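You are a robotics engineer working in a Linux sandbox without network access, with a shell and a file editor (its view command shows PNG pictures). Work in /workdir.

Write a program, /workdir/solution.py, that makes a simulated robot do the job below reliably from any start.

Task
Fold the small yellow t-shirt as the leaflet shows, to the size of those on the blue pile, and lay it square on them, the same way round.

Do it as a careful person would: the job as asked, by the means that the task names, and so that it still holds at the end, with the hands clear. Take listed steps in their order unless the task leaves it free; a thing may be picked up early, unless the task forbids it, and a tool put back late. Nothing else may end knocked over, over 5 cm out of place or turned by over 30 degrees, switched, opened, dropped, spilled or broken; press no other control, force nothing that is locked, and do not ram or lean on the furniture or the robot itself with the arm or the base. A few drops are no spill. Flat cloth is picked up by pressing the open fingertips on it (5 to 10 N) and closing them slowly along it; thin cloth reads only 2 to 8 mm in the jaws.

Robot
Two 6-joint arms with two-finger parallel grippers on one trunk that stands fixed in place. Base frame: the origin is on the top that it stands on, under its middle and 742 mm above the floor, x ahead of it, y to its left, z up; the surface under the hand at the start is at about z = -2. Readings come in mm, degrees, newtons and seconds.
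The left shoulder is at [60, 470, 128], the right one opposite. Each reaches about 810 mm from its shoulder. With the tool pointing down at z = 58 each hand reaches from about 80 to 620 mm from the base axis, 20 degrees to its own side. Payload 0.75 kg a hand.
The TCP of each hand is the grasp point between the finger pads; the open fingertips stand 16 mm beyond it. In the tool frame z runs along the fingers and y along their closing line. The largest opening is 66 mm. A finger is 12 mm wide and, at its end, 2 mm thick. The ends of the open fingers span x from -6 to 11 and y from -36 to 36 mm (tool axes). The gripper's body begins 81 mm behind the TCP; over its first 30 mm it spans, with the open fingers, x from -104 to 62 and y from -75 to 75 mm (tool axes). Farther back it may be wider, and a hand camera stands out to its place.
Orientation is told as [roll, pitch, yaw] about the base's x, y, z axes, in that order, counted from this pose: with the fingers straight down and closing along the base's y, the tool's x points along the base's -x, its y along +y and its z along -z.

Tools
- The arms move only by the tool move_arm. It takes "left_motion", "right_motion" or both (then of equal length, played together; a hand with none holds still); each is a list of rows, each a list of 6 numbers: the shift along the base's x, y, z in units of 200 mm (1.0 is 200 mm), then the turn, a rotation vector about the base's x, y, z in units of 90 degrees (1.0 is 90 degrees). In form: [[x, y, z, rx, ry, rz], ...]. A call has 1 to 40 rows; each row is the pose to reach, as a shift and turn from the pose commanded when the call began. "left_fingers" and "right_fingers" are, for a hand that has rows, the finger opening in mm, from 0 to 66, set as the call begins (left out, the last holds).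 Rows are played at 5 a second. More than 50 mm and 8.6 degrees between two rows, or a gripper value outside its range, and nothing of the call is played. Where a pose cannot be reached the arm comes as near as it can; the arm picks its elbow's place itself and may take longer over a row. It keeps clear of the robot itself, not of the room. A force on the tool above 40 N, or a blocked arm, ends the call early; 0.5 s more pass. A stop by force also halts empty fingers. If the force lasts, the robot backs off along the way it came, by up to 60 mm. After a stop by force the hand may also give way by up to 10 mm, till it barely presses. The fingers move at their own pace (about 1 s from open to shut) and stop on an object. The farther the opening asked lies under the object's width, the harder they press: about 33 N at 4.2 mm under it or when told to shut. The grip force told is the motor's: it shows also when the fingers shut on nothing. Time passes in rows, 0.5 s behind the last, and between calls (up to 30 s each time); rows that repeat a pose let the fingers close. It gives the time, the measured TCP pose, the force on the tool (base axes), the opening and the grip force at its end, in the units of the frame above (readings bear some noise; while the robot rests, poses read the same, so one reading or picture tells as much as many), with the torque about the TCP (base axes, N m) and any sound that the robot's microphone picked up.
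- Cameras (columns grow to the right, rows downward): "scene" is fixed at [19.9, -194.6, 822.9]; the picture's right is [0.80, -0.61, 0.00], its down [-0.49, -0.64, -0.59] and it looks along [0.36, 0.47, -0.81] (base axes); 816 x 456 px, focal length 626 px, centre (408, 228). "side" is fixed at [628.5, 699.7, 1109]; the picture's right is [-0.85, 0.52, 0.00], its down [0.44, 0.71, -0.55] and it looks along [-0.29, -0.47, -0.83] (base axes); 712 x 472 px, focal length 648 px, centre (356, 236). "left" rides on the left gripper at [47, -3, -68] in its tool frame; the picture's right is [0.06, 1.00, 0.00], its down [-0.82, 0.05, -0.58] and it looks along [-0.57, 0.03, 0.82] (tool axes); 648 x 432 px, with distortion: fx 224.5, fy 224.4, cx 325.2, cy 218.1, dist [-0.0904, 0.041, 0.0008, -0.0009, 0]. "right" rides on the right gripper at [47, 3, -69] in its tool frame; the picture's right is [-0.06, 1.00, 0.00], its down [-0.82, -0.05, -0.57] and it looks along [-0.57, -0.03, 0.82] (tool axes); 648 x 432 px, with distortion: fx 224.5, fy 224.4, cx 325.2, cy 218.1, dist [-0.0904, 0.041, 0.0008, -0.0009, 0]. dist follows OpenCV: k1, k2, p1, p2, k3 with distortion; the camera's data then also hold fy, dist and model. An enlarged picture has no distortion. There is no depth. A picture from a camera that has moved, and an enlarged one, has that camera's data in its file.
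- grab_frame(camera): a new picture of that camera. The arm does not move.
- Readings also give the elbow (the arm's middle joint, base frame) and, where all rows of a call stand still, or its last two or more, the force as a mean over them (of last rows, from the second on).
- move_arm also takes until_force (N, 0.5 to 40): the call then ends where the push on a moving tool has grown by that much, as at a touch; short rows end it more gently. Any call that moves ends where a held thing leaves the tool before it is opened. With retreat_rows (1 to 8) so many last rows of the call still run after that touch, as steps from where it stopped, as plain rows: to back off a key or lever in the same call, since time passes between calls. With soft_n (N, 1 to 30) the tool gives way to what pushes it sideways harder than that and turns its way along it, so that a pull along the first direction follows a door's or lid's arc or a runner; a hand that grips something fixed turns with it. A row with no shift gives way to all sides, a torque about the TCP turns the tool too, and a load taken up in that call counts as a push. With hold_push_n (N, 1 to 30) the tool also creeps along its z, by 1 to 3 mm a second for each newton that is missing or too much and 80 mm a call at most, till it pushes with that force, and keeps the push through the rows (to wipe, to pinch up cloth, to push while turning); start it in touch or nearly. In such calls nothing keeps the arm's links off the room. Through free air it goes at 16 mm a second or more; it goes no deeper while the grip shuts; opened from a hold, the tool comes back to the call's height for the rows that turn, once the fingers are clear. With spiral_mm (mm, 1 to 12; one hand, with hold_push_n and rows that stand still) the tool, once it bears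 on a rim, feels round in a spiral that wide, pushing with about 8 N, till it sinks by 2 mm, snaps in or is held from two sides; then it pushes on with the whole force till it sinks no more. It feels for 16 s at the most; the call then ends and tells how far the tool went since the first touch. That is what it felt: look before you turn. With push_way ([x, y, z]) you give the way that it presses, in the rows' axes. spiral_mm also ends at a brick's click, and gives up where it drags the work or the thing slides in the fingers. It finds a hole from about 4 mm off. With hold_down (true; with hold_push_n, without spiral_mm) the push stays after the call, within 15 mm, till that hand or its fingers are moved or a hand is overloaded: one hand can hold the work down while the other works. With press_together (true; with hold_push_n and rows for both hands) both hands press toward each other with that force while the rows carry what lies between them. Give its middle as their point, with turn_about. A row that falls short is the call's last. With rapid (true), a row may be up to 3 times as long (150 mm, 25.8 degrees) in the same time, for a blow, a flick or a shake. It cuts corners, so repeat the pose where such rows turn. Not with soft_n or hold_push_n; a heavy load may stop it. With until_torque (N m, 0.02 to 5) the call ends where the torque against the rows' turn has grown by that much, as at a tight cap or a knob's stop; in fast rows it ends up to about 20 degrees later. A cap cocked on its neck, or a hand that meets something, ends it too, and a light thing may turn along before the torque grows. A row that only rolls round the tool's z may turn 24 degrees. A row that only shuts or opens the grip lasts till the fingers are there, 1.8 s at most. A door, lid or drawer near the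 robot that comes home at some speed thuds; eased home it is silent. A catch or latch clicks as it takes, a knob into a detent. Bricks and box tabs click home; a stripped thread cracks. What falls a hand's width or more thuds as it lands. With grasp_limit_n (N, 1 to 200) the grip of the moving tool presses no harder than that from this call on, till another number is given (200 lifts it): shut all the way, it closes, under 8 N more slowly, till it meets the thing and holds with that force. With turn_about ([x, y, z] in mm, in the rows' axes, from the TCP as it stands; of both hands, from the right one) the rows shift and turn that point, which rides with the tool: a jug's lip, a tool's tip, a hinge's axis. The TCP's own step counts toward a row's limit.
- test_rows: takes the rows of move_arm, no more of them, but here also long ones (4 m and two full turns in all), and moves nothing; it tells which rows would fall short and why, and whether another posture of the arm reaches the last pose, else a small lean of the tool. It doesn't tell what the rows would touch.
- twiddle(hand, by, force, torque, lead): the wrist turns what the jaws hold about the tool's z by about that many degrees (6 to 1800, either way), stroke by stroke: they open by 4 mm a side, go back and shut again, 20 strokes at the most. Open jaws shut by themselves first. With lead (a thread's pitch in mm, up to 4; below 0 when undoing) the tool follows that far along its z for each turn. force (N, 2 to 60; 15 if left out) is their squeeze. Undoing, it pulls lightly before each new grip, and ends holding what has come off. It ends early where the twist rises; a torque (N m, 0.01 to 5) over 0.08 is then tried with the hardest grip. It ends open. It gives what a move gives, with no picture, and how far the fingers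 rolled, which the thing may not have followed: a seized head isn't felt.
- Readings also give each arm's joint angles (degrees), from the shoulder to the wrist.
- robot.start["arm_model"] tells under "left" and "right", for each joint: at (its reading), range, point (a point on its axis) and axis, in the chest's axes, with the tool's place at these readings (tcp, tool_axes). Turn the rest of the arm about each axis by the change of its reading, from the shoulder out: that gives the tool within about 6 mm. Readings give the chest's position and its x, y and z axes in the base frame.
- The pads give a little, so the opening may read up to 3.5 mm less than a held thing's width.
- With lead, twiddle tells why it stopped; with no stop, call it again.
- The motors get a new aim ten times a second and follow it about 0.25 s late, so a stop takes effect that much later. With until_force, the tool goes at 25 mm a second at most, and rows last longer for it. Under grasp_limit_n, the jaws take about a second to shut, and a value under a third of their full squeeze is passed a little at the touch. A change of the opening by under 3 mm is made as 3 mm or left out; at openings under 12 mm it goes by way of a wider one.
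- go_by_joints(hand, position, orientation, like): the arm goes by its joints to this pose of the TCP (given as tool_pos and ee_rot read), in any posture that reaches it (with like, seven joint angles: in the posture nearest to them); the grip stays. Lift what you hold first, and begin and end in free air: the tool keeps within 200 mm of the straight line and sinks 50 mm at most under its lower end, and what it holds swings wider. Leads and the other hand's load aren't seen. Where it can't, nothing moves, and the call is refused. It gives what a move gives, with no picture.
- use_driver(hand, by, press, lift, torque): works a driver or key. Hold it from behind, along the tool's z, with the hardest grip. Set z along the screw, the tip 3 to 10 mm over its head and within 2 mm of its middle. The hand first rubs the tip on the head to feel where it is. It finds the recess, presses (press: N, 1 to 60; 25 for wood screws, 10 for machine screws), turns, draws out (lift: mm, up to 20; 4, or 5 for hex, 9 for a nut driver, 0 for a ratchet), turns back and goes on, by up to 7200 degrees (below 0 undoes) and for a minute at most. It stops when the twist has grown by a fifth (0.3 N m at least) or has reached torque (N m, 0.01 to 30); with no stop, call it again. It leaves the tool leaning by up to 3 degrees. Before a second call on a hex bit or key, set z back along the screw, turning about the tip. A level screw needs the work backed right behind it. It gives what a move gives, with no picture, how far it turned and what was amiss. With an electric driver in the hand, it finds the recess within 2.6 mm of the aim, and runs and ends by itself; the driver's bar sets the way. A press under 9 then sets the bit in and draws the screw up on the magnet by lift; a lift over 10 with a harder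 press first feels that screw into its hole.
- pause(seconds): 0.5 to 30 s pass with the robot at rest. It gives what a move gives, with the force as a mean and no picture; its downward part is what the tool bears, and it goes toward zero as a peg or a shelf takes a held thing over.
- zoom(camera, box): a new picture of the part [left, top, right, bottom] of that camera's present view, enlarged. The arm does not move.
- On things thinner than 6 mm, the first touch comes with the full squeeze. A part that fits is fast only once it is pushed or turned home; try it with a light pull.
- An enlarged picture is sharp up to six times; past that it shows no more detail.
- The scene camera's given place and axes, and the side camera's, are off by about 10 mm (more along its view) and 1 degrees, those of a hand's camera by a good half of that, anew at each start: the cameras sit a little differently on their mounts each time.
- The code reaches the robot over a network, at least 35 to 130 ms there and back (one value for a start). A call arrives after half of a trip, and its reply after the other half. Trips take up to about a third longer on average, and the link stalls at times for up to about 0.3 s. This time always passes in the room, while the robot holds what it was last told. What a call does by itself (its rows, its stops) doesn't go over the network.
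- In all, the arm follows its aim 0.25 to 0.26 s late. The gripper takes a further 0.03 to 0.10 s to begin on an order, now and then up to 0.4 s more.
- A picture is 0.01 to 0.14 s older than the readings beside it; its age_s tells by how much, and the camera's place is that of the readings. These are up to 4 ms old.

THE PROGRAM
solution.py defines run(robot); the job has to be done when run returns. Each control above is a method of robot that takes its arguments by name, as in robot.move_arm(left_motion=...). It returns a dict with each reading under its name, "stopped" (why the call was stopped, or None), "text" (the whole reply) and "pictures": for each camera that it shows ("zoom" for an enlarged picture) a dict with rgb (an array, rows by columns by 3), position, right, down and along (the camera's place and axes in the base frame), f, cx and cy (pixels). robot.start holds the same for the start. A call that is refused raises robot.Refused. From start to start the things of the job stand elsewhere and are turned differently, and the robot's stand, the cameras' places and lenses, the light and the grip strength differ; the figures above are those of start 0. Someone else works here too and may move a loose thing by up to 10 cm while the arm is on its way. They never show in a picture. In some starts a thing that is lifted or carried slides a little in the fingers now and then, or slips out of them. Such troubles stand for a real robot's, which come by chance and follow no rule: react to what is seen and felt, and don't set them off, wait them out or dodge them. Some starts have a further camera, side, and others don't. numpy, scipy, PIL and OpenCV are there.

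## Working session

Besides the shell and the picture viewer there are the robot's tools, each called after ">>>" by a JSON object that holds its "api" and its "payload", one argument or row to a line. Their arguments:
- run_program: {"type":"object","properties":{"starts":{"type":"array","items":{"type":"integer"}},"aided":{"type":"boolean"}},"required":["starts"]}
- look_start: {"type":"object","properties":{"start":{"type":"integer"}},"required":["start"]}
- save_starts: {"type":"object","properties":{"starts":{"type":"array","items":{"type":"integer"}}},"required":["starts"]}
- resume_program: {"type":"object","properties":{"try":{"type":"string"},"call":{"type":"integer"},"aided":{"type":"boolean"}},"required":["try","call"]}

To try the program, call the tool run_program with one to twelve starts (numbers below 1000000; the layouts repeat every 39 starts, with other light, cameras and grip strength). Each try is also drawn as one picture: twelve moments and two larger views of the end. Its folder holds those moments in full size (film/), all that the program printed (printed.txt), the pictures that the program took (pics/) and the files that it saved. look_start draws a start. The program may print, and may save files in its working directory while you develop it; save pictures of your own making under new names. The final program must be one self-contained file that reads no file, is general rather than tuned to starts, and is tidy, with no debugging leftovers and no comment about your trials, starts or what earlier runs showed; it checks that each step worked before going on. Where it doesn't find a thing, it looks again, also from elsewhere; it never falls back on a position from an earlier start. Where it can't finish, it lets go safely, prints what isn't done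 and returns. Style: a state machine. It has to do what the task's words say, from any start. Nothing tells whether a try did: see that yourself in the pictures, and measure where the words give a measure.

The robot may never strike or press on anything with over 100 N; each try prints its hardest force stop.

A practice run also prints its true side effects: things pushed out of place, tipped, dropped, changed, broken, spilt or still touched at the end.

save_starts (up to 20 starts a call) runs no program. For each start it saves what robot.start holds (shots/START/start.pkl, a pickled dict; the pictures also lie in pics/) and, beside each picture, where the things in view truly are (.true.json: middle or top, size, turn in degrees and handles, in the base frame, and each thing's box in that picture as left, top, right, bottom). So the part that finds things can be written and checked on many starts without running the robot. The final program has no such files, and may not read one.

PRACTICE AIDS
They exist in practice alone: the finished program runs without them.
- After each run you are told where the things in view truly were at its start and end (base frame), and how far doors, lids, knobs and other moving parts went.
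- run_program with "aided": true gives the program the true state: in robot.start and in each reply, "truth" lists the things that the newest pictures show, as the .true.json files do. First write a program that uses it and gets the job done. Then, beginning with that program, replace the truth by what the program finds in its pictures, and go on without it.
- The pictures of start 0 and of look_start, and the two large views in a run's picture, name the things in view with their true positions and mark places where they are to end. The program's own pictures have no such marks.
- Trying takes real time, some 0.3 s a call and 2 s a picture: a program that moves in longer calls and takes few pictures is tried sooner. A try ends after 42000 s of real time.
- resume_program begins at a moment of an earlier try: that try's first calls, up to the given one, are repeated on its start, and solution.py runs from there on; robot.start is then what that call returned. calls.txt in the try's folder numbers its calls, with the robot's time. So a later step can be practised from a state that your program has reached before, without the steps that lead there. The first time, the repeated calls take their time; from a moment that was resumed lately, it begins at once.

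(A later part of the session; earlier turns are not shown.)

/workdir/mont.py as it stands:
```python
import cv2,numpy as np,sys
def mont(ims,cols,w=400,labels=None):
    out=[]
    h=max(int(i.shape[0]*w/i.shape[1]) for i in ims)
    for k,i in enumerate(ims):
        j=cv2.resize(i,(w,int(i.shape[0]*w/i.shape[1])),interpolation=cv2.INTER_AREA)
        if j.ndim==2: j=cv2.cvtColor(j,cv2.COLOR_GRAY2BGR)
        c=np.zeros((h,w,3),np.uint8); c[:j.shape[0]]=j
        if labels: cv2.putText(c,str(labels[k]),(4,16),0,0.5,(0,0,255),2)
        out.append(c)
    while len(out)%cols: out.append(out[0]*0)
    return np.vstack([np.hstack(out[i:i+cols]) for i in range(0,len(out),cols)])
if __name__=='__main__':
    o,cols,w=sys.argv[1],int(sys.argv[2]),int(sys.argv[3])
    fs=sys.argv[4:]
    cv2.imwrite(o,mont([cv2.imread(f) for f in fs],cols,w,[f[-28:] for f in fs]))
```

>>> {"api": "run_program", "payload": {
  "starts": [0,1,2,5,6,8,12,13],
  "aided": true
}}

```text
start 0: the program ran to its end; ended at 23 s after 45 calls; force stops 0; side effects: none; picture: runs/004_start0/film.png
truly, at the start (base frame, mm): small yellow t-shirt middle [314.0, 142.0, 20.0], its own corners (two of the hem, then the upper outer ends) [[269.0, 109.0, 1.0], [317.0, 149.0, 0.0], [359.0, 88.0, -1.0], [247.0, 245.0, -1.0]], the middle of its top edge [351.0, 186.0, 0.0], 22% lying open; folded blue t-shirt middle [251.0, -131.0, 29.0], turned -92.0 degrees; folded blue t-shirt middle [249.0, -141.0, 8.0], turned -95.0 degrees; leaflet middle [580.0, 76.0, 131.0], turned -99.0 degrees
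truly, at the end (base frame, mm): small yellow t-shirt middle [314.0, 142.0, 20.0], its own corners (two of the hem, then the upper outer ends) [[269.0, 109.0, 1.0], [317.0, 149.0, 0.0], [359.0, 88.0, -1.0], [247.0, 245.0, -1.0]], the middle of its top edge [351.0, 186.0, 0.0], 22% lying open; folded blue t-shirt middle [251.0, -132.0, 29.0], turned -91.0 degrees; folded blue t-shirt middle [249.0, -142.0, 8.0], turned -94.0 degrees
8] w 66.0/0.0 
[[60.8, -16.5, 0.0, 81.9, 0.9, 110.7, -59.5], [59.9, -21.6, 0.0, 106.2, 1.5, 92.2, -60.6]]
[-62.6 -15.7  93.4   0.   92.3 110. ]
[  62.6  -15.7   93.4   -0.    92.3 -110. ]
[10.7s real 21] l: cmd [200. 200. 300.] err [-3.4  1.1 11.2] F [0.2, -0.3, 2.3] w 66.0/0.0 r: cmd [ 200. -200.  300.] err [ -0.2  -4.7 -85.2] F [0.5, 0.2, 0.9] w 66.0/0.1 
[[62.8, -15.2, 0.0, 90.8, 0.4, 95.1, -109.4], [62.1, -16.6, 0.0, 110.4, 0.2, 77.8, -110.1]]
[-72.3  -8.5  87.   15.2 103.6  -6.3]
[ 72.3  -8.5  87.  -15.2 103.6   6.3]
[13.1s real 27] l: cmd [200. 200. 300.] err [-1.5  2.7  9.9] F [-0.4, 2.4, -2.5] w 66.0/0.1 r: cmd [ 200. -200.  300.] err [ -1.3  -5.8 -92.9] F [-0.3, -2.8, -2.4] w 66.0/0.0 
[[72.1, -8.9, 0.0, 85.5, -15.0, 105.1, 5.1], [71.3, -10.6, 0.0, 106.8, -13.6, 85.9, 9.3]]
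[ -62.6  -15.7   93.4    0.    92.3 -110. ]
[ 62.6 -15.7  93.4  -0.   92.3 110. ]
[15.7s real 31] l: cmd [200. 200. 300.] err [ 0.7 -3.7  6.1] F [0.9, -2.8, 2.0] w 66.0/0.0 r: cmd [ 200. -200.  300.] err [ -0.1  -0.6 -96.1] F [-0.3, 3.1, 1.2] w 66.0/0.0 
[[63.4, -13.5, 0.0, 90.0, -0.9, 95.4, 110.3], [63.4, -16.3, 0.0, 112.4, -1.3, 74.6, 110.8]]
[-57.5 -18.3 114.3   0.   84.  -50. ]
[ 57.5 -18.3 114.3   0.   84.   50. ]
[17.5s real 35] l: cmd [200. 250. 200.] err [-1.5 -2.   8.9] F [1.8, -3.2, 1.8] w 66.0/0.1 r: cmd [ 200. -250.  200.] err [ -1.2  -0.5 -87.3] F [-0.1, 0.1, 2.1] w 66.0/0.1 
[[58.1, -17.7, 0.0, 112.1, 0.0, 86.4, 50.9], [57.3, -14.9, 0.0, 128.6, 0.6, 64.9, 50.0]]
[-69.4 -18.4 129.5   0.   38.8  -0. ]
[ 69.4 -18.4 129.5  -0.   38.8   0. ]
[19.3s real 39] l: cmd [180. 150. 150.] err [ 0.1  6.6 11.7] F [-0.3, -0.3, 1.3] w 66.0/0.2 r: cmd [ 180. -150.  150.] err [  0.7  -4.4 -87. ] F [-0.3, 0.3, 2.0] w 66.0/0.0 
[[69.0, -20.3, 0.0, 128.8, 0.2, 41.7, 0.0], [68.0, -8.9, 0.0, 140.2, 5.8, 18.7, -6.7]]
[-67.5  -6.4 112.5   0.   74.   40. ]
[ 67.5  -6.4 112.5   0.   74.  -40. ]
[20.9s real 44] l: cmd [180. 180. 150.] err [-1.3  3.7  9.1] F [-0.6, 2.4, -1.0] w 66.0/0.0 r: cmd [ 180. -180.  150.] err [ -2.5  -5.8 -92.6] F [-1.6, -1.9, -0.6] w 66.0/0.1 
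[[66.8, -7.7, 0.0, 112.1, 1.0, 75.5, -40.2], [66.5, 0.6, 0.0, 124.0, 1.8, 56.0, -41.2]]
[-52.3 -15.   76.4  -0.  108.6   0. ]
[ 52.3 -15.   76.4   0.  108.6  -0. ]
[22.8s real 49] l: cmd [230. 250. 380.] err [-4.7  5.5  7.7] F [-1.0, 0.9, -2.0] w 66.0/0.1 r: cmd [ 230. -250.  380.] err [  -2.7    1.9 -102.2] F [-0.3, -0.3, -1.2] w 66.0/0.0 
[[52.0, -15.6, 0.0, 75.4, 0.6, 110.2, -0.6], [51.8, -20.6, 0.0, 101.9, 1.6, 89.8, -0.8]]

start 1: the program ran to its end; ended at 24 s after 45 calls; force stops 0; side effects: none; picture: runs/004_start1/film.png
truly, at the start (base frame, mm): small yellow t-shirt middle [271.0, 56.0, 17.0], its own corners (two of the hem, then the upper outer ends) [[223.0, 28.0, -2.0], [275.0, 63.0, -4.0], [311.0, -2.0, -4.0], [215.0, 166.0, -4.0]], the middle of its top edge [313.0, 96.0, -3.0], 22% lying open; leaflet middle [564.0, -31.0, 127.0], turned -97.0 degrees; folded blue t-shirt middle [107.0, -246.0, 26.0], turned -86.0 degrees; folded blue t-shirt middle [106.0, -257.0, 5.0], turned -89.0 degrees
truly, at the end (base frame, mm): small yellow t-shirt middle [271.0, 56.0, 17.0], its own corners (two of the hem, then the upper outer ends) [[223.0, 28.0, -2.0], [275.0, 63.0, -4.0], [311.0, -2.0, -4.0], [215.0, 166.0, -4.0]], the middle of its top edge [313.0, 96.0, -3.0], 22% lying open; folded blue t-shirt middle [107.0, -246.0, 26.0], turned -86.0 degrees; folded blue t-shirt middle [106.0, -257.0, 5.0], turned -89.0 degrees
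 2.5, 1.5] w 65.9/0.1 
[[60.0, -17.1, 0.0, 83.5, 1.5, 109.7, -60.1], [60.1, -19.0, 0.0, 91.0, 1.7, 104.7, -60.2]]
[-62.6 -15.7  93.4   0.   92.3 110. ]
[  62.6  -15.7   93.4   -0.    92.3 -110. ]
[10.6s real 22] l: cmd [200. 200. 300.] err [-0.2  2.1 10.6] F [0.2, 0.0, 1.6] w 65.9/0.1 r: cmd [ 200. -200.  300.] err [ -1.8  -1.8 -19.5] F [0.4, -0.4, 1.9] w 65.9/0.0 
[[62.1, -14.8, 0.0, 90.4, 0.5, 95.6, -109.8], [62.4, -15.8, 0.0, 97.1, 0.4, 90.2, -109.5]]
[-72.3  -8.5  87.   15.2 103.6  -6.3]
[ 72.3  -8.5  87.  -15.2 103.6   6.3]
[13.2s real 26] l: cmd [200. 200. 300.] err [-0.9  1.8  2.8] F [-0.4, 2.0, -2.2] w 65.9/0.0 r: cmd [ 200. -200.  300.] err [ -1.3  -2.6 -24.3] F [-0.3, -2.8, -2.3] w 65.9/0.1 
[[71.9, -8.9, 0.0, 86.8, -14.5, 103.9, 5.6], [71.6, -10.0, 0.0, 93.2, -13.8, 98.6, 6.6]]
[ -62.6  -15.7   93.4    0.    92.3 -110. ]
[ 62.6 -15.7  93.4  -0.   92.3 110. ]
[16.1s real 32] l: cmd [200. 200. 300.] err [ 1.4 -3.   0.5] F [0.9, -2.7, 2.1] w 65.9/0.0 r: cmd [ 200. -200.  300.] err [  0.2   2.  -28.8] F [1.1, 1.9, 1.3] w 65.9/0.0 
[[63.5, -14.3, 0.0, 91.9, -1.3, 93.5, 110.6], [63.8, -15.7, 0.0, 98.9, -1.6, 87.6, 110.8]]
[-57.5 -18.3 114.3   0.   84.  -50. ]
[ 57.5 -18.3 114.3   0.   84.   50. ]
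[18.1s real 36] l: cmd [200. 250. 200.] err [-0.5 -2.   1.8] F [0.7, -1.8, 0.9] w 65.9/0.1 r: cmd [ 200. -250.  200.] err [ -0.1   0.2 -27.2] F [0.6, 2.2, 1.1] w 65.9/0.0 
[[57.9, -17.8, 0.0, 113.6, -0.1, 84.6, 50.5], [57.4, -17.4, 0.0, 118.9, 0.2, 78.6, 49.9]]
[-69.4 -18.4 129.5   0.   38.8  -0. ]
[ 69.4 -18.4 129.5  -0.   38.8   0. ]
[20.0s real 40] l: cmd [180. 150. 150.] err [1.8 2.1 7.1] F [0.2, -0.4, 1.0] w 65.9/0.0 r: cmd [ 180. -150.  150.] err [ -1.1  -3.3 -20.6] F [0.9, -0.1, 1.7] w 65.9/0.1 
[[68.5, -19.3, 0.0, 129.0, 1.3, 40.0, -1.3], [68.7, -17.4, 0.0, 133.1, 2.0, 34.0, -2.0]]
[-67.5  -6.4 112.5   0.   74.   40. ]
[ 67.5  -6.4 112.5   0.   74.  -40. ]
[21.7s real 45] l: cmd [180. 180. 150.] err [-0.8  3.5  2.4] F [-0.5, 2.8, -2.1] w 65.9/0.0 r: cmd [ 180. -180.  150.] err [ -2.5  -3.3 -23.8] F [-1.7, -3.2, -0.6] w 65.9/0.0 
[[66.5, -7.1, 0.0, 112.8, 1.5, 74.5, -40.8], [66.6, -5.6, 0.0, 116.4, 1.9, 69.3, -40.9]]
[-52.3 -15.   76.4  -0.  108.6   0. ]
[ 52.3 -15.   76.4   0.  108.6  -0. ]
[23.6s real 49] l: cmd [230. 250. 380.] err [-0.9 -2.5 -2.2] F [-0.1, 1.2, -2.3] w 65.9/0.0 r: cmd [ 230. -250.  380.] err [ -2.7   3.5 -31.2] F [-0.6, -0.6, -1.0] w 65.9/0.0 
[[52.0, -14.9, 0.0, 76.8, 1.1, 108.3, -0.5], [52.2, -16.9, 0.0, 84.7, 1.3, 103.1, -0.7]]

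start 2: the program ran to its end; ended at 22 s after 45 calls; force stops 0; side effects: none; picture: runs/004_start2/film.png
truly, at the start (base frame, mm): small yellow t-shirt middle [124.0, -120.0, 18.0], its own corners (two of the hem, then the upper outer ends) [[179.0, -112.0, -1.0], [119.0, -124.0, -2.0], [110.0, -51.0, -3.0], [135.0, -243.0, -2.0]], the middle of its top edge [71.0, -141.0, -2.0], 22% lying open; folded blue t-shirt middle [212.0, 209.0, 27.0], turned 82.0 degrees; folded blue t-shirt middle [215.0, 220.0, 6.0], turned 80.0 degrees
truly, at the end (base frame, mm): small yellow t-shirt middle [124.0, -120.0, 18.0], its own corners (two of the hem, then the upper outer ends) [[179.0, -112.0, -1.0], [119.0, -124.0, -2.0], [110.0, -51.0, -3.0], [135.0, -243.0, -2.0]], the middle of its top edge [71.0, -141.0, -2.0], 22% lying open; folded blue t-shirt middle [212.0, 209.0, 27.0], turned 82.0 degrees; folded blue t-shirt middle [215.0, 220.0, 6.0], turned 80.0 degrees
3.1  6.2 -3. ] F [1.6, 2.2, 2.3] w 66.0/0.0 
[[60.8, -18.0, 0.0, 84.9, 1.0, 108.7, -59.5], [60.8, -17.7, 0.0, 85.3, 0.9, 108.3, -59.7]]
[-62.6 -15.7  93.4   0.   92.3 110. ]
[  62.6  -15.7   93.4   -0.    92.3 -110. ]
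[10.0s real 22] l: cmd [200. 200. 300.] err [0.3 0.4 6.8] F [-0.6, -0.2, 2.8] w 66.0/0.0 r: cmd [ 200. -200.  300.] err [-0.2  0.   5.6] F [-0.7, 0.1, 1.6] w 66.0/0.1 
[[62.0, -15.1, 0.0, 91.5, 0.9, 94.1, -109.7], [62.4, -15.0, 0.0, 91.6, 0.3, 94.0, -109.4]]
[-72.3  -8.5  87.   15.2 103.6  -6.3]
[ 72.3  -8.5  87.  -15.2 103.6   6.3]
[12.4s real 27] l: cmd [200. 200. 300.] err [-2.   0.9  0.9] F [0.8, 3.4, -1.4] w 66.0/0.1 r: cmd [ 200. -200.  300.] err [-0.2 -1.2 -1. ] F [-0.7, -2.4, -2.6] w 66.0/0.0 
[[72.5, -8.9, 0.0, 87.3, -15.2, 103.6, 5.9], [72.2, -9.0, 0.0, 87.7, -15.1, 103.1, 5.6]]
[ -62.6  -15.7   93.4    0.    92.3 -110. ]
[ 62.6 -15.7  93.4  -0.   92.3 110. ]
[14.9s real 32] l: cmd [200. 200. 300.] err [-0.3 -3.6 -1.8] F [1.4, -2.3, 2.8] w 66.0/0.1 r: cmd [ 200. -200.  300.] err [ 0.8  3.8 -4.6] F [0.2, 2.6, 1.6] w 66.0/0.0 
[[63.6, -14.0, 0.0, 92.0, -1.1, 93.8, 110.4], [63.2, -13.9, 0.0, 92.4, -0.7, 93.5, 109.9]]
[-57.5 -18.3 114.3   0.   84.  -50. ]
[ 57.5 -18.3 114.3   0.   84.   50. ]
[16.7s real 37] l: cmd [200. 250. 200.] err [-0.7 -1.5  0.3] F [1.4, -2.9, 0.6] w 66.0/0.1 r: cmd [ 200. -250.  200.] err [ 1.2  1.1 -1.2] F [2.0, 2.6, 1.1] w 66.0/0.0 
[[58.3, -17.7, 0.0, 113.9, -0.6, 84.5, 51.1], [57.8, -17.3, 0.0, 113.7, -0.4, 84.6, 50.4]]
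[-69.4 -18.4 129.5   0.   38.8  -0. ]
[ 69.4 -18.4 129.5  -0.   38.8   0. ]
[18.5s real 41] l: cmd [180. 150. 150.] err [2.7 2.8 7.5] F [0.1, -0.3, 1.8] w 66.0/0.1 r: cmd [ 180. -150.  150.] err [-0.6 -1.1  5.3] F [1.0, -0.1, 1.7] w 66.0/0.0 
[[68.9, -19.5, 0.0, 129.1, -0.2, 39.8, 0.3], [69.7, -19.0, 0.0, 129.1, -0.6, 39.8, 1.2]]
[-67.5  -6.4 112.5   0.   74.   40. ]
[ 67.5  -6.4 112.5   0.   74.  -40. ]
[20.1s real 46] l: cmd [180. 180. 150.] err [-0.3  4.7  1.8] F [-0.7, 3.6, -1.3] w 66.0/0.0 r: cmd [ 180. -180.  150.] err [-1.3 -3.1 -0.7] F [-0.7, -1.9, -0.8] w 66.0/0.1 
[[66.8, -7.6, 0.0, 113.4, 0.7, 73.9, -40.3], [67.0, -7.1, 0.0, 113.4, 0.8, 73.6, -40.3]]
[-52.3 -15.   76.4  -0.  108.6   0. ]
[ 52.3 -15.   76.4   0.  108.6  -0. ]
[21.9s real 50] l: cmd [230. 250. 380.] err [-1.  -1.6 -5.1] F [-0.6, 1.2, -1.4] w 66.0/0.0 r: cmd [ 230. -250.  380.] err [ 1.3  6.5 -6.7] F [-1.2, -0.7, -1.4] w 66.0/0.1 
[[52.6, -15.0, 0.0, 77.5, 0.2, 108.0, -0.6], [52.7, -14.5, 0.0, 77.3, 0.3, 107.3, -0.4]]

start 5: the program ran to its end; ended at 20 s after 45 calls; force stops 0; side effects: none; picture: runs/004_start5/film.png
truly, at the start (base frame, mm): small yellow t-shirt middle [162.0, 88.0, 19.0], its own corners (two of the hem, then the upper outer ends) [[106.0, 91.0, 0.0], [168.0, 91.0, -1.0], [162.0, 18.0, -2.0], [176.0, 210.0, -1.0]], the middle of its top edge [219.0, 98.0, -1.0], 22% lying open; leaflet middle [495.0, 136.0, 130.0], turned -103.0 degrees; folded blue t-shirt middle [-6.0, -202.0, 28.0], turned -102.0 degrees; folded blue t-shirt middle [-10.0, -217.0, 7.0], turned -105.0 degrees
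truly, at the end (base frame, mm): small yellow t-shirt middle [162.0, 88.0, 19.0], its own corners (two of the hem, then the upper outer ends) [[106.0, 91.0, 0.0], [168.0, 91.0, -1.0], [162.0, 18.0, -2.0], [176.0, 210.0, -1.0]], the middle of its top edge [219.0, 98.0, -1.0], 22% lying open; folded blue t-shirt middle [-6.0, -202.0, 28.0], turned -102.0 degrees; folded blue t-shirt middle [-10.0, -217.0, 7.0], turned -105.0 degrees; leaflet middle [495.0, 136.0, 130.0], turned -103.0 degrees
0 
[[60.2, -19.8, 0.0, 92.3, 1.3, 103.4, -60.5], [60.3, -21.2, 0.0, 100.4, 1.4, 97.6, -60.4]]
[-62.6 -15.7  93.4   0.   92.3 110. ]
[  62.6  -15.7   93.4   -0.    92.3 -110. ]
[9.5s real 21] l: cmd [200. 200. 300.] err [  1.6   1.5 -22.7] F [1.2, -0.3, 2.0] w 66.1/0.0 r: cmd [ 200. -200.  300.] err [ -2.2  -2.2 -56.1] F [0.5, -0.4, 1.2] w 66.1/0.0 
[[61.7, -15.9, 0.0, 97.9, 0.8, 89.0, -110.1], [62.6, -16.6, 0.0, 104.9, 0.2, 83.0, -109.3]]
[-72.3  -8.5  87.   15.2 103.6  -6.3]
[ 72.3  -8.5  87.  -15.2 103.6   6.3]
[11.6s real 26] l: cmd [200. 200. 300.] err [ -1.    1.8 -28.8] F [-0.6, 2.4, -2.0] w 66.1/0.1 r: cmd [ 200. -200.  300.] err [ -3.1  -3.6 -62.5] F [-0.5, -2.1, -2.5] w 66.1/0.1 
[[72.1, -10.1, 0.0, 94.2, -14.5, 97.6, 6.9], [72.0, -10.8, 0.0, 101.3, -13.8, 91.4, 8.5]]
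[ -62.6  -15.7   93.4    0.    92.3 -110. ]
[ 62.6 -15.7  93.4  -0.   92.3 110. ]
[13.9s real 31] l: cmd [200. 200. 300.] err [  0.2  -2.2 -30.5] F [0.8, -2.3, 3.7] w 66.1/0.1 r: cmd [ 200. -200.  300.] err [ -1.5  -0.2 -66. ] F [1.0, 2.7, 1.3] w 66.1/0.1 
[[63.6, -15.3, 0.0, 98.8, -1.3, 87.9, 111.0], [63.7, -16.5, 0.0, 106.8, -1.3, 80.7, 111.0]]
[-57.5 -18.3 114.3   0.   84.  -50. ]
[ 57.5 -18.3 114.3   0.   84.   50. ]
[15.7s real 35] l: cmd [200. 250. 200.] err [ -0.6   0.  -29.1] F [2.0, -3.1, 1.8] w 66.1/0.0 r: cmd [ 200. -250.  200.] err [ -3.6   0.3 -57.9] F [-0.5, 0.7, 1.3] w 66.1/0.1 
[[57.9, -17.3, 0.0, 119.1, -0.3, 78.5, 50.5], [58.2, -17.1, 0.0, 124.6, 0.1, 71.3, 50.7]]
[-69.4 -18.4 129.5   0.   38.8  -0. ]
[ 69.4 -18.4 129.5  -0.   38.8   0. ]
[17.2s real 40] l: cmd [180. 150. 150.] err [  0.3   3.4 -24.6] F [0.1, 0.2, 1.8] w 66.1/0.1 r: cmd [ 180. -150.  150.] err [ -1.1  -3.5 -56.2] F [0.0, 0.8, 1.7] w 66.1/0.0 
[[69.2, -17.0, 0.0, 133.8, -0.1, 32.7, 0.3], [68.7, -13.5, 0.0, 137.5, 2.6, 25.5, -2.8]]
[-67.5  -6.4 112.5   0.   74.   40. ]
[ 67.5  -6.4 112.5   0.   74.  -40. ]
[18.6s real 44] l: cmd [180. 180. 150.] err [ -0.9   3.8 -29. ] F [0.0, 1.4, -1.3] w 66.1/0.2 r: cmd [ 180. -180.  150.] err [ -2.6  -4.8 -60.9] F [-0.5, -3.3, 0.3] w 66.1/0.1 
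[[66.6, -5.6, 0.0, 117.5, 1.3, 67.8, -40.8], [66.6, -2.8, 0.0, 121.1, 1.8, 62.0, -40.9]]
[-52.3 -15.   76.4  -0.  108.6   0. ]
[ 52.3 -15.   76.4   0.  108.6  -0. ]
[20.1s real 47] l: cmd [230. 250. 380.] err [  1.7  -5.1 -36.7] F [-0.7, 0.4, -1.6] w 66.1/0.1 r: cmd [ 230. -250.  380.] err [ -3.2   8.7 -70.9] F [0.0, 0.6, -1.0] w 66.1/0.0 
[[52.2, -16.6, 0.0, 85.5, 0.6, 102.0, -0.8], [53.2, -18.3, 0.0, 93.9, 1.0, 95.8, 0.2]]

start 6: the program ran to its end; ended at 24 s after 45 calls; force stops 0; side effects: none; picture: runs/004_start6/film.png
truly, at the start (base frame, mm): small yellow t-shirt middle [264.0, 90.0, 21.0], its own corners (two of the hem, then the upper outer ends) [[218.0, 59.0, 3.0], [267.0, 97.0, 1.0], [307.0, 35.0, 1.0], [201.0, 196.0, 1.0]], the middle of its top edge [303.0, 133.0, 1.0], 22% lying open; folded blue t-shirt middle [263.0, -234.0, 31.0], turned -97.0 degrees; folded blue t-shirt middle [261.0, -248.0, 10.0], turned -100.0 degrees; leaflet middle [611.0, 92.0, 132.0], turned -101.0 degrees
truly, at the end (base frame, mm): small yellow t-shirt middle [264.0, 90.0, 21.0], its own corners (two of the hem, then the upper outer ends) [[218.0, 59.0, 3.0], [267.0, 97.0, 1.0], [307.0, 35.0, 1.0], [201.0, 196.0, 1.0]], the middle of its top edge [303.0, 133.0, 1.0], 22% lying open; folded blue t-shirt middle [263.0, -234.0, 31.0], turned -97.0 degrees; folded blue t-shirt middle [261.0, -248.0, 10.0], turned -100.0 degrees
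60.3, -19.4, 0.0, 90.4, 1.3, 104.8, -60.0], [60.1, -21.7, 0.0, 103.7, 1.3, 94.7, -60.3]]
[-62.6 -15.7  93.4   0.   92.3 110. ]
[  62.6  -15.7   93.4   -0.    92.3 -110. ]
[10.9s real 22] l: cmd [200. 200. 300.] err [ -0.9   2.7 -15.9] F [0.6, -0.2, 1.9] w 66.1/0.0 r: cmd [ 200. -200.  300.] err [ -1.3  -1.9 -74.5] F [1.2, 0.1, 1.5] w 66.1/0.0 
[[62.2, -16.0, 0.0, 96.7, 0.4, 90.4, -109.9], [62.5, -16.3, 0.0, 108.1, 0.2, 79.9, -109.8]]
[-72.3  -8.5  87.   15.2 103.6  -6.3]
[ 72.3  -8.5  87.  -15.2 103.6   6.3]
[13.3s real 27] l: cmd [200. 200. 300.] err [ -1.6   2.  -21.2] F [-1.1, 3.4, -2.1] w 66.1/0.0 r: cmd [ 200. -200.  300.] err [ -2.2  -3.7 -79. ] F [-0.8, -1.5, -2.2] w 66.1/0.1 
[[71.9, -9.8, 0.0, 92.4, -14.2, 99.4, 6.4], [71.5, -10.4, 0.0, 104.0, -13.4, 88.7, 8.8]]
[ -62.6  -15.7   93.4    0.    92.3 -110. ]
[ 62.6 -15.7  93.4  -0.   92.3 110. ]
[15.8s real 32] l: cmd [200. 200. 300.] err [  0.2  -1.5 -23.6] F [1.4, -2.7, 1.9] w 66.1/0.1 r: cmd [ 200. -200.  300.] err [ -1.8   0.4 -81. ] F [1.0, 2.9, 0.9] w 66.1/0.1 
[[63.4, -15.3, 0.0, 97.5, -1.1, 89.1, 110.1], [63.8, -16.5, 0.0, 109.6, -1.3, 77.6, 110.7]]
[-57.5 -18.3 114.3   0.   84.  -50. ]
[ 57.5 -18.3 114.3   0.   84.   50. ]
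[17.8s real 36] l: cmd [200. 250. 200.] err [ -2.3  -0.5 -22.7] F [0.7, -2.0, 0.2] w 66.1/0.0 r: cmd [ 200. -250.  200.] err [ -2.9  -2.  -73.9] F [-0.5, 0.5, 0.5] w 66.1/0.1 
[[58.2, -17.5, 0.0, 118.0, -0.2, 80.0, 50.7], [57.5, -16.5, 0.0, 127.3, 0.4, 67.7, 50.2]]
[-69.4 -18.4 129.5   0.   38.8  -0. ]
[ 69.4 -18.4 129.5  -0.   38.8   0. ]
[19.7s real 40] l: cmd [180. 150. 150.] err [  0.7   1.6 -16.7] F [-0.1, -0.1, 1.6] w 66.1/0.0 r: cmd [ 180. -150.  150.] err [  0.   -2.6 -74. ] F [-0.1, 0.5, 1.3] w 66.1/0.1 
[[69.2, -17.3, 0.0, 132.3, 0.2, 34.7, 0.0], [68.3, -10.7, 0.0, 138.9, 4.8, 21.6, -5.3]]
[-67.5  -6.4 112.5   0.   74.   40. ]
[ 67.5  -6.4 112.5   0.   74.  -40. ]
[21.4s real 44] l: cmd [180. 180. 150.] err [ -2.3   3.7 -19.6] F [-1.1, 3.3, -0.4] w 66.1/0.0 r: cmd [ 180. -180.  150.] err [ -3.1  -3.5 -78. ] F [-0.7, -1.7, -0.3] w 66.1/0.0 
[[66.9, -6.0, 0.0, 116.1, 1.3, 70.0, -40.5], [66.7, -0.8, 0.0, 122.3, 2.0, 59.0, -41.1]]
[-52.3 -15.   76.4  -0.  108.6   0. ]
[ 52.3 -15.   76.4   0.  108.6  -0. ]
[23.2s real 49] l: cmd [230. 250. 380.] err [ -1.6  -2.3 -25.8] F [0.8, 0.0, -2.0] w 66.1/0.2 r: cmd [ 230. -250.  380.] err [ -4.7   1.3 -88.5] F [-0.7, -0.2, -1.4] w 66.1/0.1 
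[[52.5, -16.5, 0.0, 83.2, 0.6, 104.3, -0.5], [52.1, -20.4, 0.0, 99.1, 1.6, 92.4, -0.9]]

start 8: the program ran to its end; ended at 22 s after 45 calls; force stops 0; side effects: none; picture: runs/004_start8/film.png
truly, at the start (base frame, mm): small yellow t-shirt middle [208.0, 214.0, 18.0], its own corners (two of the hem, then the upper outer ends) [[154.0, 201.0, 0.0], [213.0, 219.0, -2.0], [228.0, 147.0, -2.0], [188.0, 335.0, -2.0]], the middle of its top edge [260.0, 239.0, -2.0], 22% lying open; folded blue t-shirt middle [280.0, -120.0, 28.0], turned -74.0 degrees; folded blue t-shirt middle [283.0, -122.0, 7.0], turned -77.0 degrees; leaflet middle [617.0, 196.0, 129.0], turned -97.0 degrees
truly, at the end (base frame, mm): small yellow t-shirt middle [208.0, 214.0, 18.0], its own corners (two of the hem, then the upper outer ends) [[154.0, 201.0, 0.0], [213.0, 219.0, -2.0], [228.0, 147.0, -2.0], [188.0, 335.0, -2.0]], the middle of its top edge [260.0, 239.0, -2.0], 22% lying open; folded blue t-shirt middle [280.0, -120.0, 28.0], turned -74.0 degrees; folded blue t-shirt middle [283.0, -122.0, 7.0], turned -77.0 degrees
 [3.8 4.1 0.6] F [0.2, 1.1, 0.8] w 66.1/0.1 
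[[60.7, -17.5, 0.0, 85.0, 0.8, 108.6, -59.6], [60.3, -17.8, 0.0, 84.7, 1.1, 108.8, -59.8]]
[-62.6 -15.7  93.4   0.   92.3 110. ]
[  62.6  -15.7   93.4   -0.    92.3 -110. ]
[10.2s real 21] l: cmd [200. 200. 300.] err [-0.2  2.2  4.8] F [0.7, 0.1, 2.3] w 66.1/0.1 r: cmd [ 200. -200.  300.] err [ 0.5 -1.3  6.1] F [-0.4, 0.5, 1.3] w 66.1/0.1 
[[62.2, -15.3, 0.0, 92.0, 0.4, 94.1, -109.8], [61.8, -15.0, 0.0, 91.5, 0.9, 94.3, -110.3]]
[-72.3  -8.5  87.   15.2 103.6  -6.3]
[ 72.3  -8.5  87.  -15.2 103.6   6.3]
[12.5s real 26] l: cmd [200. 200. 300.] err [-0.9  1.7  0.1] F [-0.2, 3.5, -2.3] w 66.1/0.0 r: cmd [ 200. -200.  300.] err [ 1.  -1.   1.2] F [0.1, -2.3, -2.7] w 66.1/0.1 
[[72.2, -9.2, 0.0, 87.7, -14.9, 103.1, 5.6], [72.0, -8.9, 0.0, 87.3, -15.1, 103.2, 5.2]]
[ -62.6  -15.7   93.4    0.    92.3 -110. ]
[ 62.6 -15.7  93.4  -0.   92.3 110. ]
[14.8s real 31] l: cmd [200. 200. 300.] err [ 1.1 -2.9 -4.5] F [0.7, -3.1, 2.5] w 66.1/0.0 r: cmd [ 200. -200.  300.] err [ 1.9  3.5 -1.7] F [1.8, 2.7, 2.6] w 66.1/0.0 
[[63.3, -14.0, 0.0, 92.6, -0.9, 93.3, 109.8], [63.3, -13.7, 0.0, 91.7, -1.2, 94.0, 109.8]]
[-57.5 -18.3 114.3   0.   84.  -50. ]
[ 57.5 -18.3 114.3   0.   84.   50. ]
[16.7s real 35] l: cmd [200. 250. 200.] err [-0.1 -1.5 -1.8] F [1.1, -2.3, 1.1] w 66.1/0.1 r: cmd [ 200. -250.  200.] err [ 0.1  1.9 -0.1] F [0.7, 1.8, 2.4] w 66.1/0.0 
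[[57.9, -17.4, 0.0, 114.0, -0.2, 84.4, 50.5], [58.3, -17.6, 0.0, 113.8, -0.8, 84.4, 51.0]]
[-69.4 -18.4 129.5   0.   38.8  -0. ]
[ 69.4 -18.4 129.5  -0.   38.8   0. ]
[18.5s real 39] l: cmd [180. 150. 150.] err [0.5 1.8 4.2] F [0.2, -1.0, 1.8] w 66.1/0.0 r: cmd [ 180. -150.  150.] err [ 1.5 -2.1  6. ] F [0.3, -0.3, 1.3] w 66.1/0.1 
[[69.3, -19.0, 0.0, 129.4, -0.2, 39.5, 0.5], [69.1, -19.2, 0.0, 129.3, -0.2, 39.5, 0.1]]
[-67.5  -6.4 112.5   0.   74.   40. ]
[ 67.5  -6.4 112.5   0.   74.  -40. ]
[20.0s real 43] l: cmd [180. 180. 150.] err [-1.   2.2  0.2] F [-1.2, 3.7, 0.0] w 66.1/0.0 r: cmd [ 180. -180.  150.] err [ 0.1 -2.2  1.2] F [-1.7, -2.5, -1.7] w 66.1/0.0 
[[67.0, -7.0, 0.0, 113.1, 0.9, 73.7, -40.2], [66.7, -7.2, 0.0, 113.1, 1.0, 73.6, -40.5]]
[-52.3 -15.   76.4  -0.  108.6   0. ]
[ 52.3 -15.   76.4   0.  108.6  -0. ]
[21.9s real 47] l: cmd [230. 250. 380.] err [ 0.9 -0.6 -3.3] F [-1.0, 1.4, -2.6] w 66.1/0.0 r: cmd [ 230. -250.  380.] err [ 0.3 -0.6  1.6] F [-1.1, -1.1, -2.9] w 66.1/0.0 
[[52.0, -15.0, 0.0, 77.2, 0.3, 108.1, -0.9], [52.1, -15.1, 0.0, 76.3, 0.2, 108.6, -0.6]]

start 12: the program ran to its end; ended at 21 s after 45 calls; force stops 0; side effects: kid pile was pushed out of place; picture: runs/004_start12/film.png
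truly, at the start (base frame, mm): small yellow t-shirt middle [225.0, 131.0, 21.0], its own corners (two of the hem, then the upper outer ends) [[176.0, 105.0, 2.0], [229.0, 137.0, 1.0], [262.0, 72.0, 0.0], [174.0, 243.0, 1.0]], the middle of its top edge [269.0, 169.0, 1.0], 21% lying open; folded blue t-shirt middle [165.0, -208.0, 30.0], turned -92.0 degrees; leaflet middle [586.0, 135.0, 132.0], turned -85.0 degrees; folded blue t-shirt middle [164.0, -217.0, 9.0], turned -95.0 degrees
truly, at the end (base frame, mm): small yellow t-shirt middle [225.0, 131.0, 21.0], its own corners (two of the hem, then the upper outer ends) [[176.0, 105.0, 2.0], [229.0, 137.0, 1.0], [262.0, 72.0, 0.0], [174.0, 243.0, 1.0]], the middle of its top edge [269.0, 169.0, 1.0], 21% lying open; folded blue t-shirt middle [180.0, -260.0, 30.0], turned -81.0 degrees; folded blue t-shirt middle [183.0, -262.0, 9.0], turned -83.0 degrees
0.1 
[[60.8, -18.6, 0.0, 88.3, 0.8, 106.2, -59.7], [59.9, -22.1, 0.0, 107.3, 1.6, 91.5, -60.6]]
[-62.6 -15.7  93.4   0.   92.3 110. ]
[  62.6  -15.7   93.4   -0.    92.3 -110. ]
[9.8s real 20] l: cmd [200. 200. 300.] err [-0.5  0.1 -9.7] F [-0.1, -0.5, 2.1] w 66.0/0.1 r: cmd [ 200. -200.  300.] err [ -0.6  -2.1 -90. ] F [1.0, 0.3, 2.4] w 66.0/0.0 
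[[62.4, -15.7, 0.0, 95.2, 0.4, 91.1, -109.9], [62.3, -16.0, 0.0, 110.8, 0.4, 76.9, -109.9]]
[-72.3  -8.5  87.   15.2 103.6  -6.3]
[ 72.3  -8.5  87.  -15.2 103.6   6.3]
[12.0s real 25] l: cmd [200. 200. 300.] err [ -1.8   2.2 -14. ] F [-0.8, 3.4, -2.3] w 66.0/0.1 r: cmd [ 200. -200.  300.] err [ -2.8  -5.  -95.3] F [-0.5, -2.8, -2.0] w 66.0/0.0 
[[72.3, -9.7, 0.0, 91.0, -14.8, 100.6, 6.6], [71.6, -10.6, 0.0, 107.3, -13.4, 85.4, 9.6]]
[ -62.6  -15.7   93.4    0.    92.3 -110. ]
[ 62.6 -15.7  93.4  -0.   92.3 110. ]
[14.3s real 29] l: cmd [200. 200. 300.] err [  0.4  -3.1 -15.8] F [1.0, -3.2, 1.5] w 66.0/0.1 r: cmd [ 200. -200.  300.] err [ -1.7   0.1 -97.5] F [1.1, 2.6, 1.1] w 66.0/0.0 
[[63.5, -14.4, 0.0, 95.1, -1.0, 91.3, 110.1], [63.9, -16.2, 0.0, 112.6, -1.5, 74.5, 110.8]]
[-57.5 -18.3 114.3   0.   84.  -50. ]
[ 57.5 -18.3 114.3   0.   84.   50. ]
[16.0s real 34] l: cmd [200. 250. 200.] err [ -2.   -1.3 -14.5] F [1.6, -2.1, 0.2] w 66.0/0.1 r: cmd [ 200. -250.  200.] err [ -2.5  -1.7 -89.1] F [-0.6, 0.4, 2.2] w 66.0/0.0 
[[58.2, -17.4, 0.0, 116.4, -0.2, 81.7, 51.0], [57.5, -15.3, 0.0, 129.4, 0.5, 64.3, 49.9]]
[-69.4 -18.4 129.5   0.   38.8  -0. ]
[ 69.4 -18.4 129.5  -0.   38.8   0. ]
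[17.7s real 39] l: cmd [180. 150. 150.] err [-0.4  3.2 -9.7] F [0.5, 0.4, 2.0] w 66.0/0.1 r: cmd [ 180. -150.  150.] err [ -1.4  -2.5 -85.9] F [0.7, -1.2, 6.8] w 65.8/0.0 
[[69.5, -18.3, 0.0, 131.7, -0.5, 36.2, 1.0], [68.4, -9.1, 0.0, 140.6, 6.3, 17.5, -6.5]]
[-67.5  -6.4 112.5   0.   74.   40. ]
[ 67.5  -6.4 112.5   0.   74.  -40. ]
[19.1s real 44] l: cmd [180. 180. 150.] err [ -2.4   3.5 -14.1] F [-1.2, 3.1, -1.7] w 66.0/0.0 r: cmd [ 180. -180.  150.] err [ -3.5  -5.6 -92.7] F [-2.3, -1.0, 3.5] w 66.0/0.1 
[[67.1, -6.6, 0.0, 115.4, 0.9, 70.8, -39.9], [66.4, 0.1, 0.0, 124.6, 2.4, 55.2, -41.7]]
[-52.3 -15.   76.4  -0.  108.6   0. ]
[ 52.3 -15.   76.4   0.  108.6  -0. ]
[21.0s real 50] l: cmd [230. 250. 380.] err [ -1.6  -3.5 -18.8] F [0.2, 0.2, -2.0] w 66.0/0.1 r: cmd [ 230. -250.  380.] err [   1.7   -2.4 -106.4] F [0.1, -0.3, -2.4] w 66.0/0.1 
[[53.0, -15.9, 0.0, 81.2, 0.0, 105.4, 0.4], [50.4, -20.8, 0.0, 102.9, 1.8, 89.0, -2.4]]

start 13: the program ran to its end; ended at 20 s after 45 calls; force stops 0; side effects: none; picture: runs/004_start13/film.png
truly, at the start (base frame, mm): small yellow t-shirt middle [206.0, 150.0, 12.0], its own corners (two of the hem, then the upper outer ends) [[157.0, 123.0, -7.0], [209.0, 156.0, -8.0], [243.0, 90.0, -9.0], [153.0, 261.0, -8.0]], the middle of its top edge [249.0, 188.0, -8.0], 22% lying open; folded blue t-shirt middle [250.0, -193.0, 21.0], turned -92.0 degrees; folded blue t-shirt middle [248.0, -203.0, 0.0], turned -95.0 degrees; leaflet middle [642.0, 74.0, 123.0], turned -85.0 degrees
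truly, at the end (base frame, mm): small yellow t-shirt middle [206.0, 150.0, 12.0], its own corners (two of the hem, then the upper outer ends) [[157.0, 123.0, -7.0], [209.0, 156.0, -8.0], [243.0, 90.0, -9.0], [153.0, 261.0, -8.0]], the middle of its top edge [249.0, 188.0, -8.0], 22% lying open; folded blue t-shirt middle [250.0, -193.0, 21.0], turned -92.0 degrees; folded blue t-shirt middle [248.0, -203.0, 0.0], turned -95.0 degrees
0.3, -20.4, 0.0, 95.3, 1.2, 100.6, -59.9], [60.1, -21.9, 0.0, 106.7, 1.3, 92.1, -60.5]]
[-62.6 -15.7  93.4   0.   92.3 110. ]
[  62.6  -15.7   93.4   -0.    92.3 -110. ]
[9.5s real 20] l: cmd [200. 200. 300.] err [ -1.1   3.6 -34.6] F [-0.1, 0.6, 1.8] w 66.0/0.0 r: cmd [ 200. -200.  300.] err [  1.4  -3.9 -86.7] F [0.8, 0.3, 1.6] w 66.0/0.0 
[[62.0, -17.0, 0.0, 101.2, 0.6, 86.4, -110.0], [61.9, -16.4, 0.0, 110.6, 0.2, 77.3, -110.1]]
[-72.3  -8.5  87.   15.2 103.6  -6.3]
[ 72.3  -8.5  87.  -15.2 103.6   6.3]
[11.7s real 24] l: cmd [200. 200. 300.] err [ -1.4   2.  -40.1] F [0.2, 2.2, -1.4] w 66.0/0.1 r: cmd [ 200. -200.  300.] err [ -1.9  -4.9 -92.4] F [-1.4, -3.6, -1.4] w 66.0/0.1 
[[72.2, -10.4, 0.0, 96.7, -14.7, 95.4, 7.7], [71.4, -10.5, 0.0, 106.6, -13.5, 86.1, 9.4]]
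[ -62.6  -15.7   93.4    0.    92.3 -110. ]
[ 62.6 -15.7  93.4  -0.   92.3 110. ]
[13.9s real 29] l: cmd [200. 200. 300.] err [  0.2  -2.1 -43.8] F [0.7, -2.4, 1.8] w 66.0/0.1 r: cmd [ 200. -200.  300.] err [  0.1  -0.4 -94.8] F [1.1, 1.8, 1.1] w 66.0/0.1 
[[63.6, -15.1, 0.0, 101.1, -1.3, 86.1, 110.5], [63.3, -16.2, 0.0, 112.0, -1.1, 75.0, 110.4]]
[-57.5 -18.3 114.3   0.   84.  -50. ]
[ 57.5 -18.3 114.3   0.   84.   50. ]
[15.6s real 33] l: cmd [200. 250. 200.] err [ -0.4  -2.2 -40. ] F [1.6, -1.8, 0.8] w 66.0/0.1 r: cmd [ 200. -250.  200.] err [ -3.1  -1.  -86.1] F [0.7, -0.8, 1.3] w 66.0/0.1 
[[58.1, -16.3, 0.0, 120.4, -0.3, 76.4, 51.0], [57.5, -15.3, 0.0, 128.8, 0.7, 65.1, 50.1]]
[-69.4 -18.4 129.5   0.   38.8  -0. ]
[ 69.4 -18.4 129.5  -0.   38.8   0. ]
[17.2s real 37] l: cmd [180. 150. 150.] err [  0.8   1.5 -36.3] F [0.0, -0.1, 1.5] w 66.0/0.1 r: cmd [ 180. -150.  150.] err [  0.6  -4.1 -86.8] F [0.0, 0.6, 2.8] w 66.0/0.1 
[[69.4, -15.4, 0.0, 134.8, -0.4, 30.0, 0.7], [68.3, -8.9, 0.0, 140.2, 4.1, 18.7, -4.5]]
[-67.5  -6.4 112.5   0.   74.   40. ]
[ 67.5  -6.4 112.5   0.   74.  -40. ]
[18.6s real 40] l: cmd [180. 180. 150.] err [ -2.2   2.9 -39.4] F [-0.2, 2.2, -1.0] w 66.0/0.2 r: cmd [ 180. -180.  150.] err [ -2.2  -4.6 -91.7] F [-1.3, -3.3, -0.8] w 66.0/0.1 
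[[67.1, -4.9, 0.0, 118.8, 1.0, 65.4, -40.3], [66.6, 0.6, 0.0, 123.7, 1.8, 56.2, -41.1]]
[-52.3 -15.   76.4  -0.  108.6   0. ]
[ 52.3 -15.   76.4   0.  108.6  -0. ]
[20.2s real 45] l: cmd [230. 250. 380.] err [  1.7  -5.2 -48. ] F [0.2, -0.9, -1.9] w 66.0/0.1 r: cmd [ 230. -250.  380.] err [  -2.4    1.3 -101. ] F [-0.6, 1.2, -1.1] w 66.0/0.1 
[[52.4, -17.2, 0.0, 88.3, 0.4, 99.9, -0.4], [51.7, -20.3, 0.0, 101.3, 1.6, 90.5, -1.5]]
```

```bash
cd /workdir; for d in runs/*; do echo $d $(stat -c %y $d/solution.py | cut -c12-19) $(stat -c %y $d/printed.txt| cut -c12-19); done
```

```text
runs/003_start0 02:33:48 02:36:39
runs/004_start0 02:39:33 02:40:23
runs/004_start1 02:39:37 02:40:27
runs/004_start12 02:39:47 02:40:38
runs/004_start13 02:39:50 02:40:36
runs/004_start2 02:39:35 02:40:27
runs/004_start5 02:39:36 02:40:25
runs/004_start6 02:39:34 02:40:24
runs/004_start8 02:39:37 02:40:25
```

```bash
cd /workdir; head -4 runs/004_start12/printed.txt | cut -c1-300; python3 -c "
import pickle; L=pickle.load(open('runs/004_start12/log.pkl','rb')); print({k:v for k,v in L[0][1].items() if k not in('text','truth')}); print(L[2][3])"; python3 mont.py v/a.jpg 4 480 $(ls runs/004_start8/pics/*left.png)
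```

```text
[1.0s real 1] l: cmd [333.4 395.5 340. ] err [ -1.5   0.3 -14.6] F [-2.0, 0.1, -3.1] w 66.0/0.1 r: cmd [351.8 -42.5 340. ] err [ -0.8  -1.9 -98.1] F [-2.5, -1.5, -1.3] w 66.0/0.1 
   !! right hand out of reach, approached as far as the arm can: row 1 (row 1: the arm is stretched; short by 25.0 mm and 0.0 degrees)
[-52.3 -15.   76.4  -0.  108.6   0. ]
[ 52.3 -15.   76.4   0.  108.6  -0. ]
{'stopped': None, 'time': 1.0, 'left_tool_pos': [331.9, 395.8, 325.4], 'left_ee_rot': [0.1, 0.6, 0.0], 'left_ft_force': [-2.0, 0.1, -3.1], 'left_wrist_torque': [-0.03, -0.03, 0.0], 'left_gripper_width': 66.0, 'left_finger_force': 0.1, 'left_joint angles': [15.3, -11.5, 0.0, 83.8, 0.0, 108.3, 15.2], 'left_elbow': [59.0, 470.1, 433.9], 'right_tool_pos': [351.0, -44.4, 241.9], 'right_ee_rot': [-0.6, 0.3, -0.1], 'right_ft_force': [-2.5, -1.5, -1.3], 'right_wrist_torque': [0.08, -0.05, 0.03], 'right_gripper_width': 66.0, 'right_finger_force': 0.1, 'right_joint angles': [55.6, 45.5, 0.0, 15.4, 0.0, 119.7, 55.7], 'right_elbow': [204.0, -259.0, 296.0], 'right hand out of reach, approached as far as the arm can': 'row 1 (row 1: the arm is stretched; short by 25.0 mm and 0.0 degrees)', "left joints allow a turn about the tool's z of": [190.0, -160.0], "right joints allow a turn about the tool's z of": [120.0, -230.0], 'chest position': [0.0, -0.0, 128.0], 'chest axes': [[1.0, 0.0, 0.0], [0.0, 1.0, 0.0], [0.0, 0.0, 1.0]]}
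```

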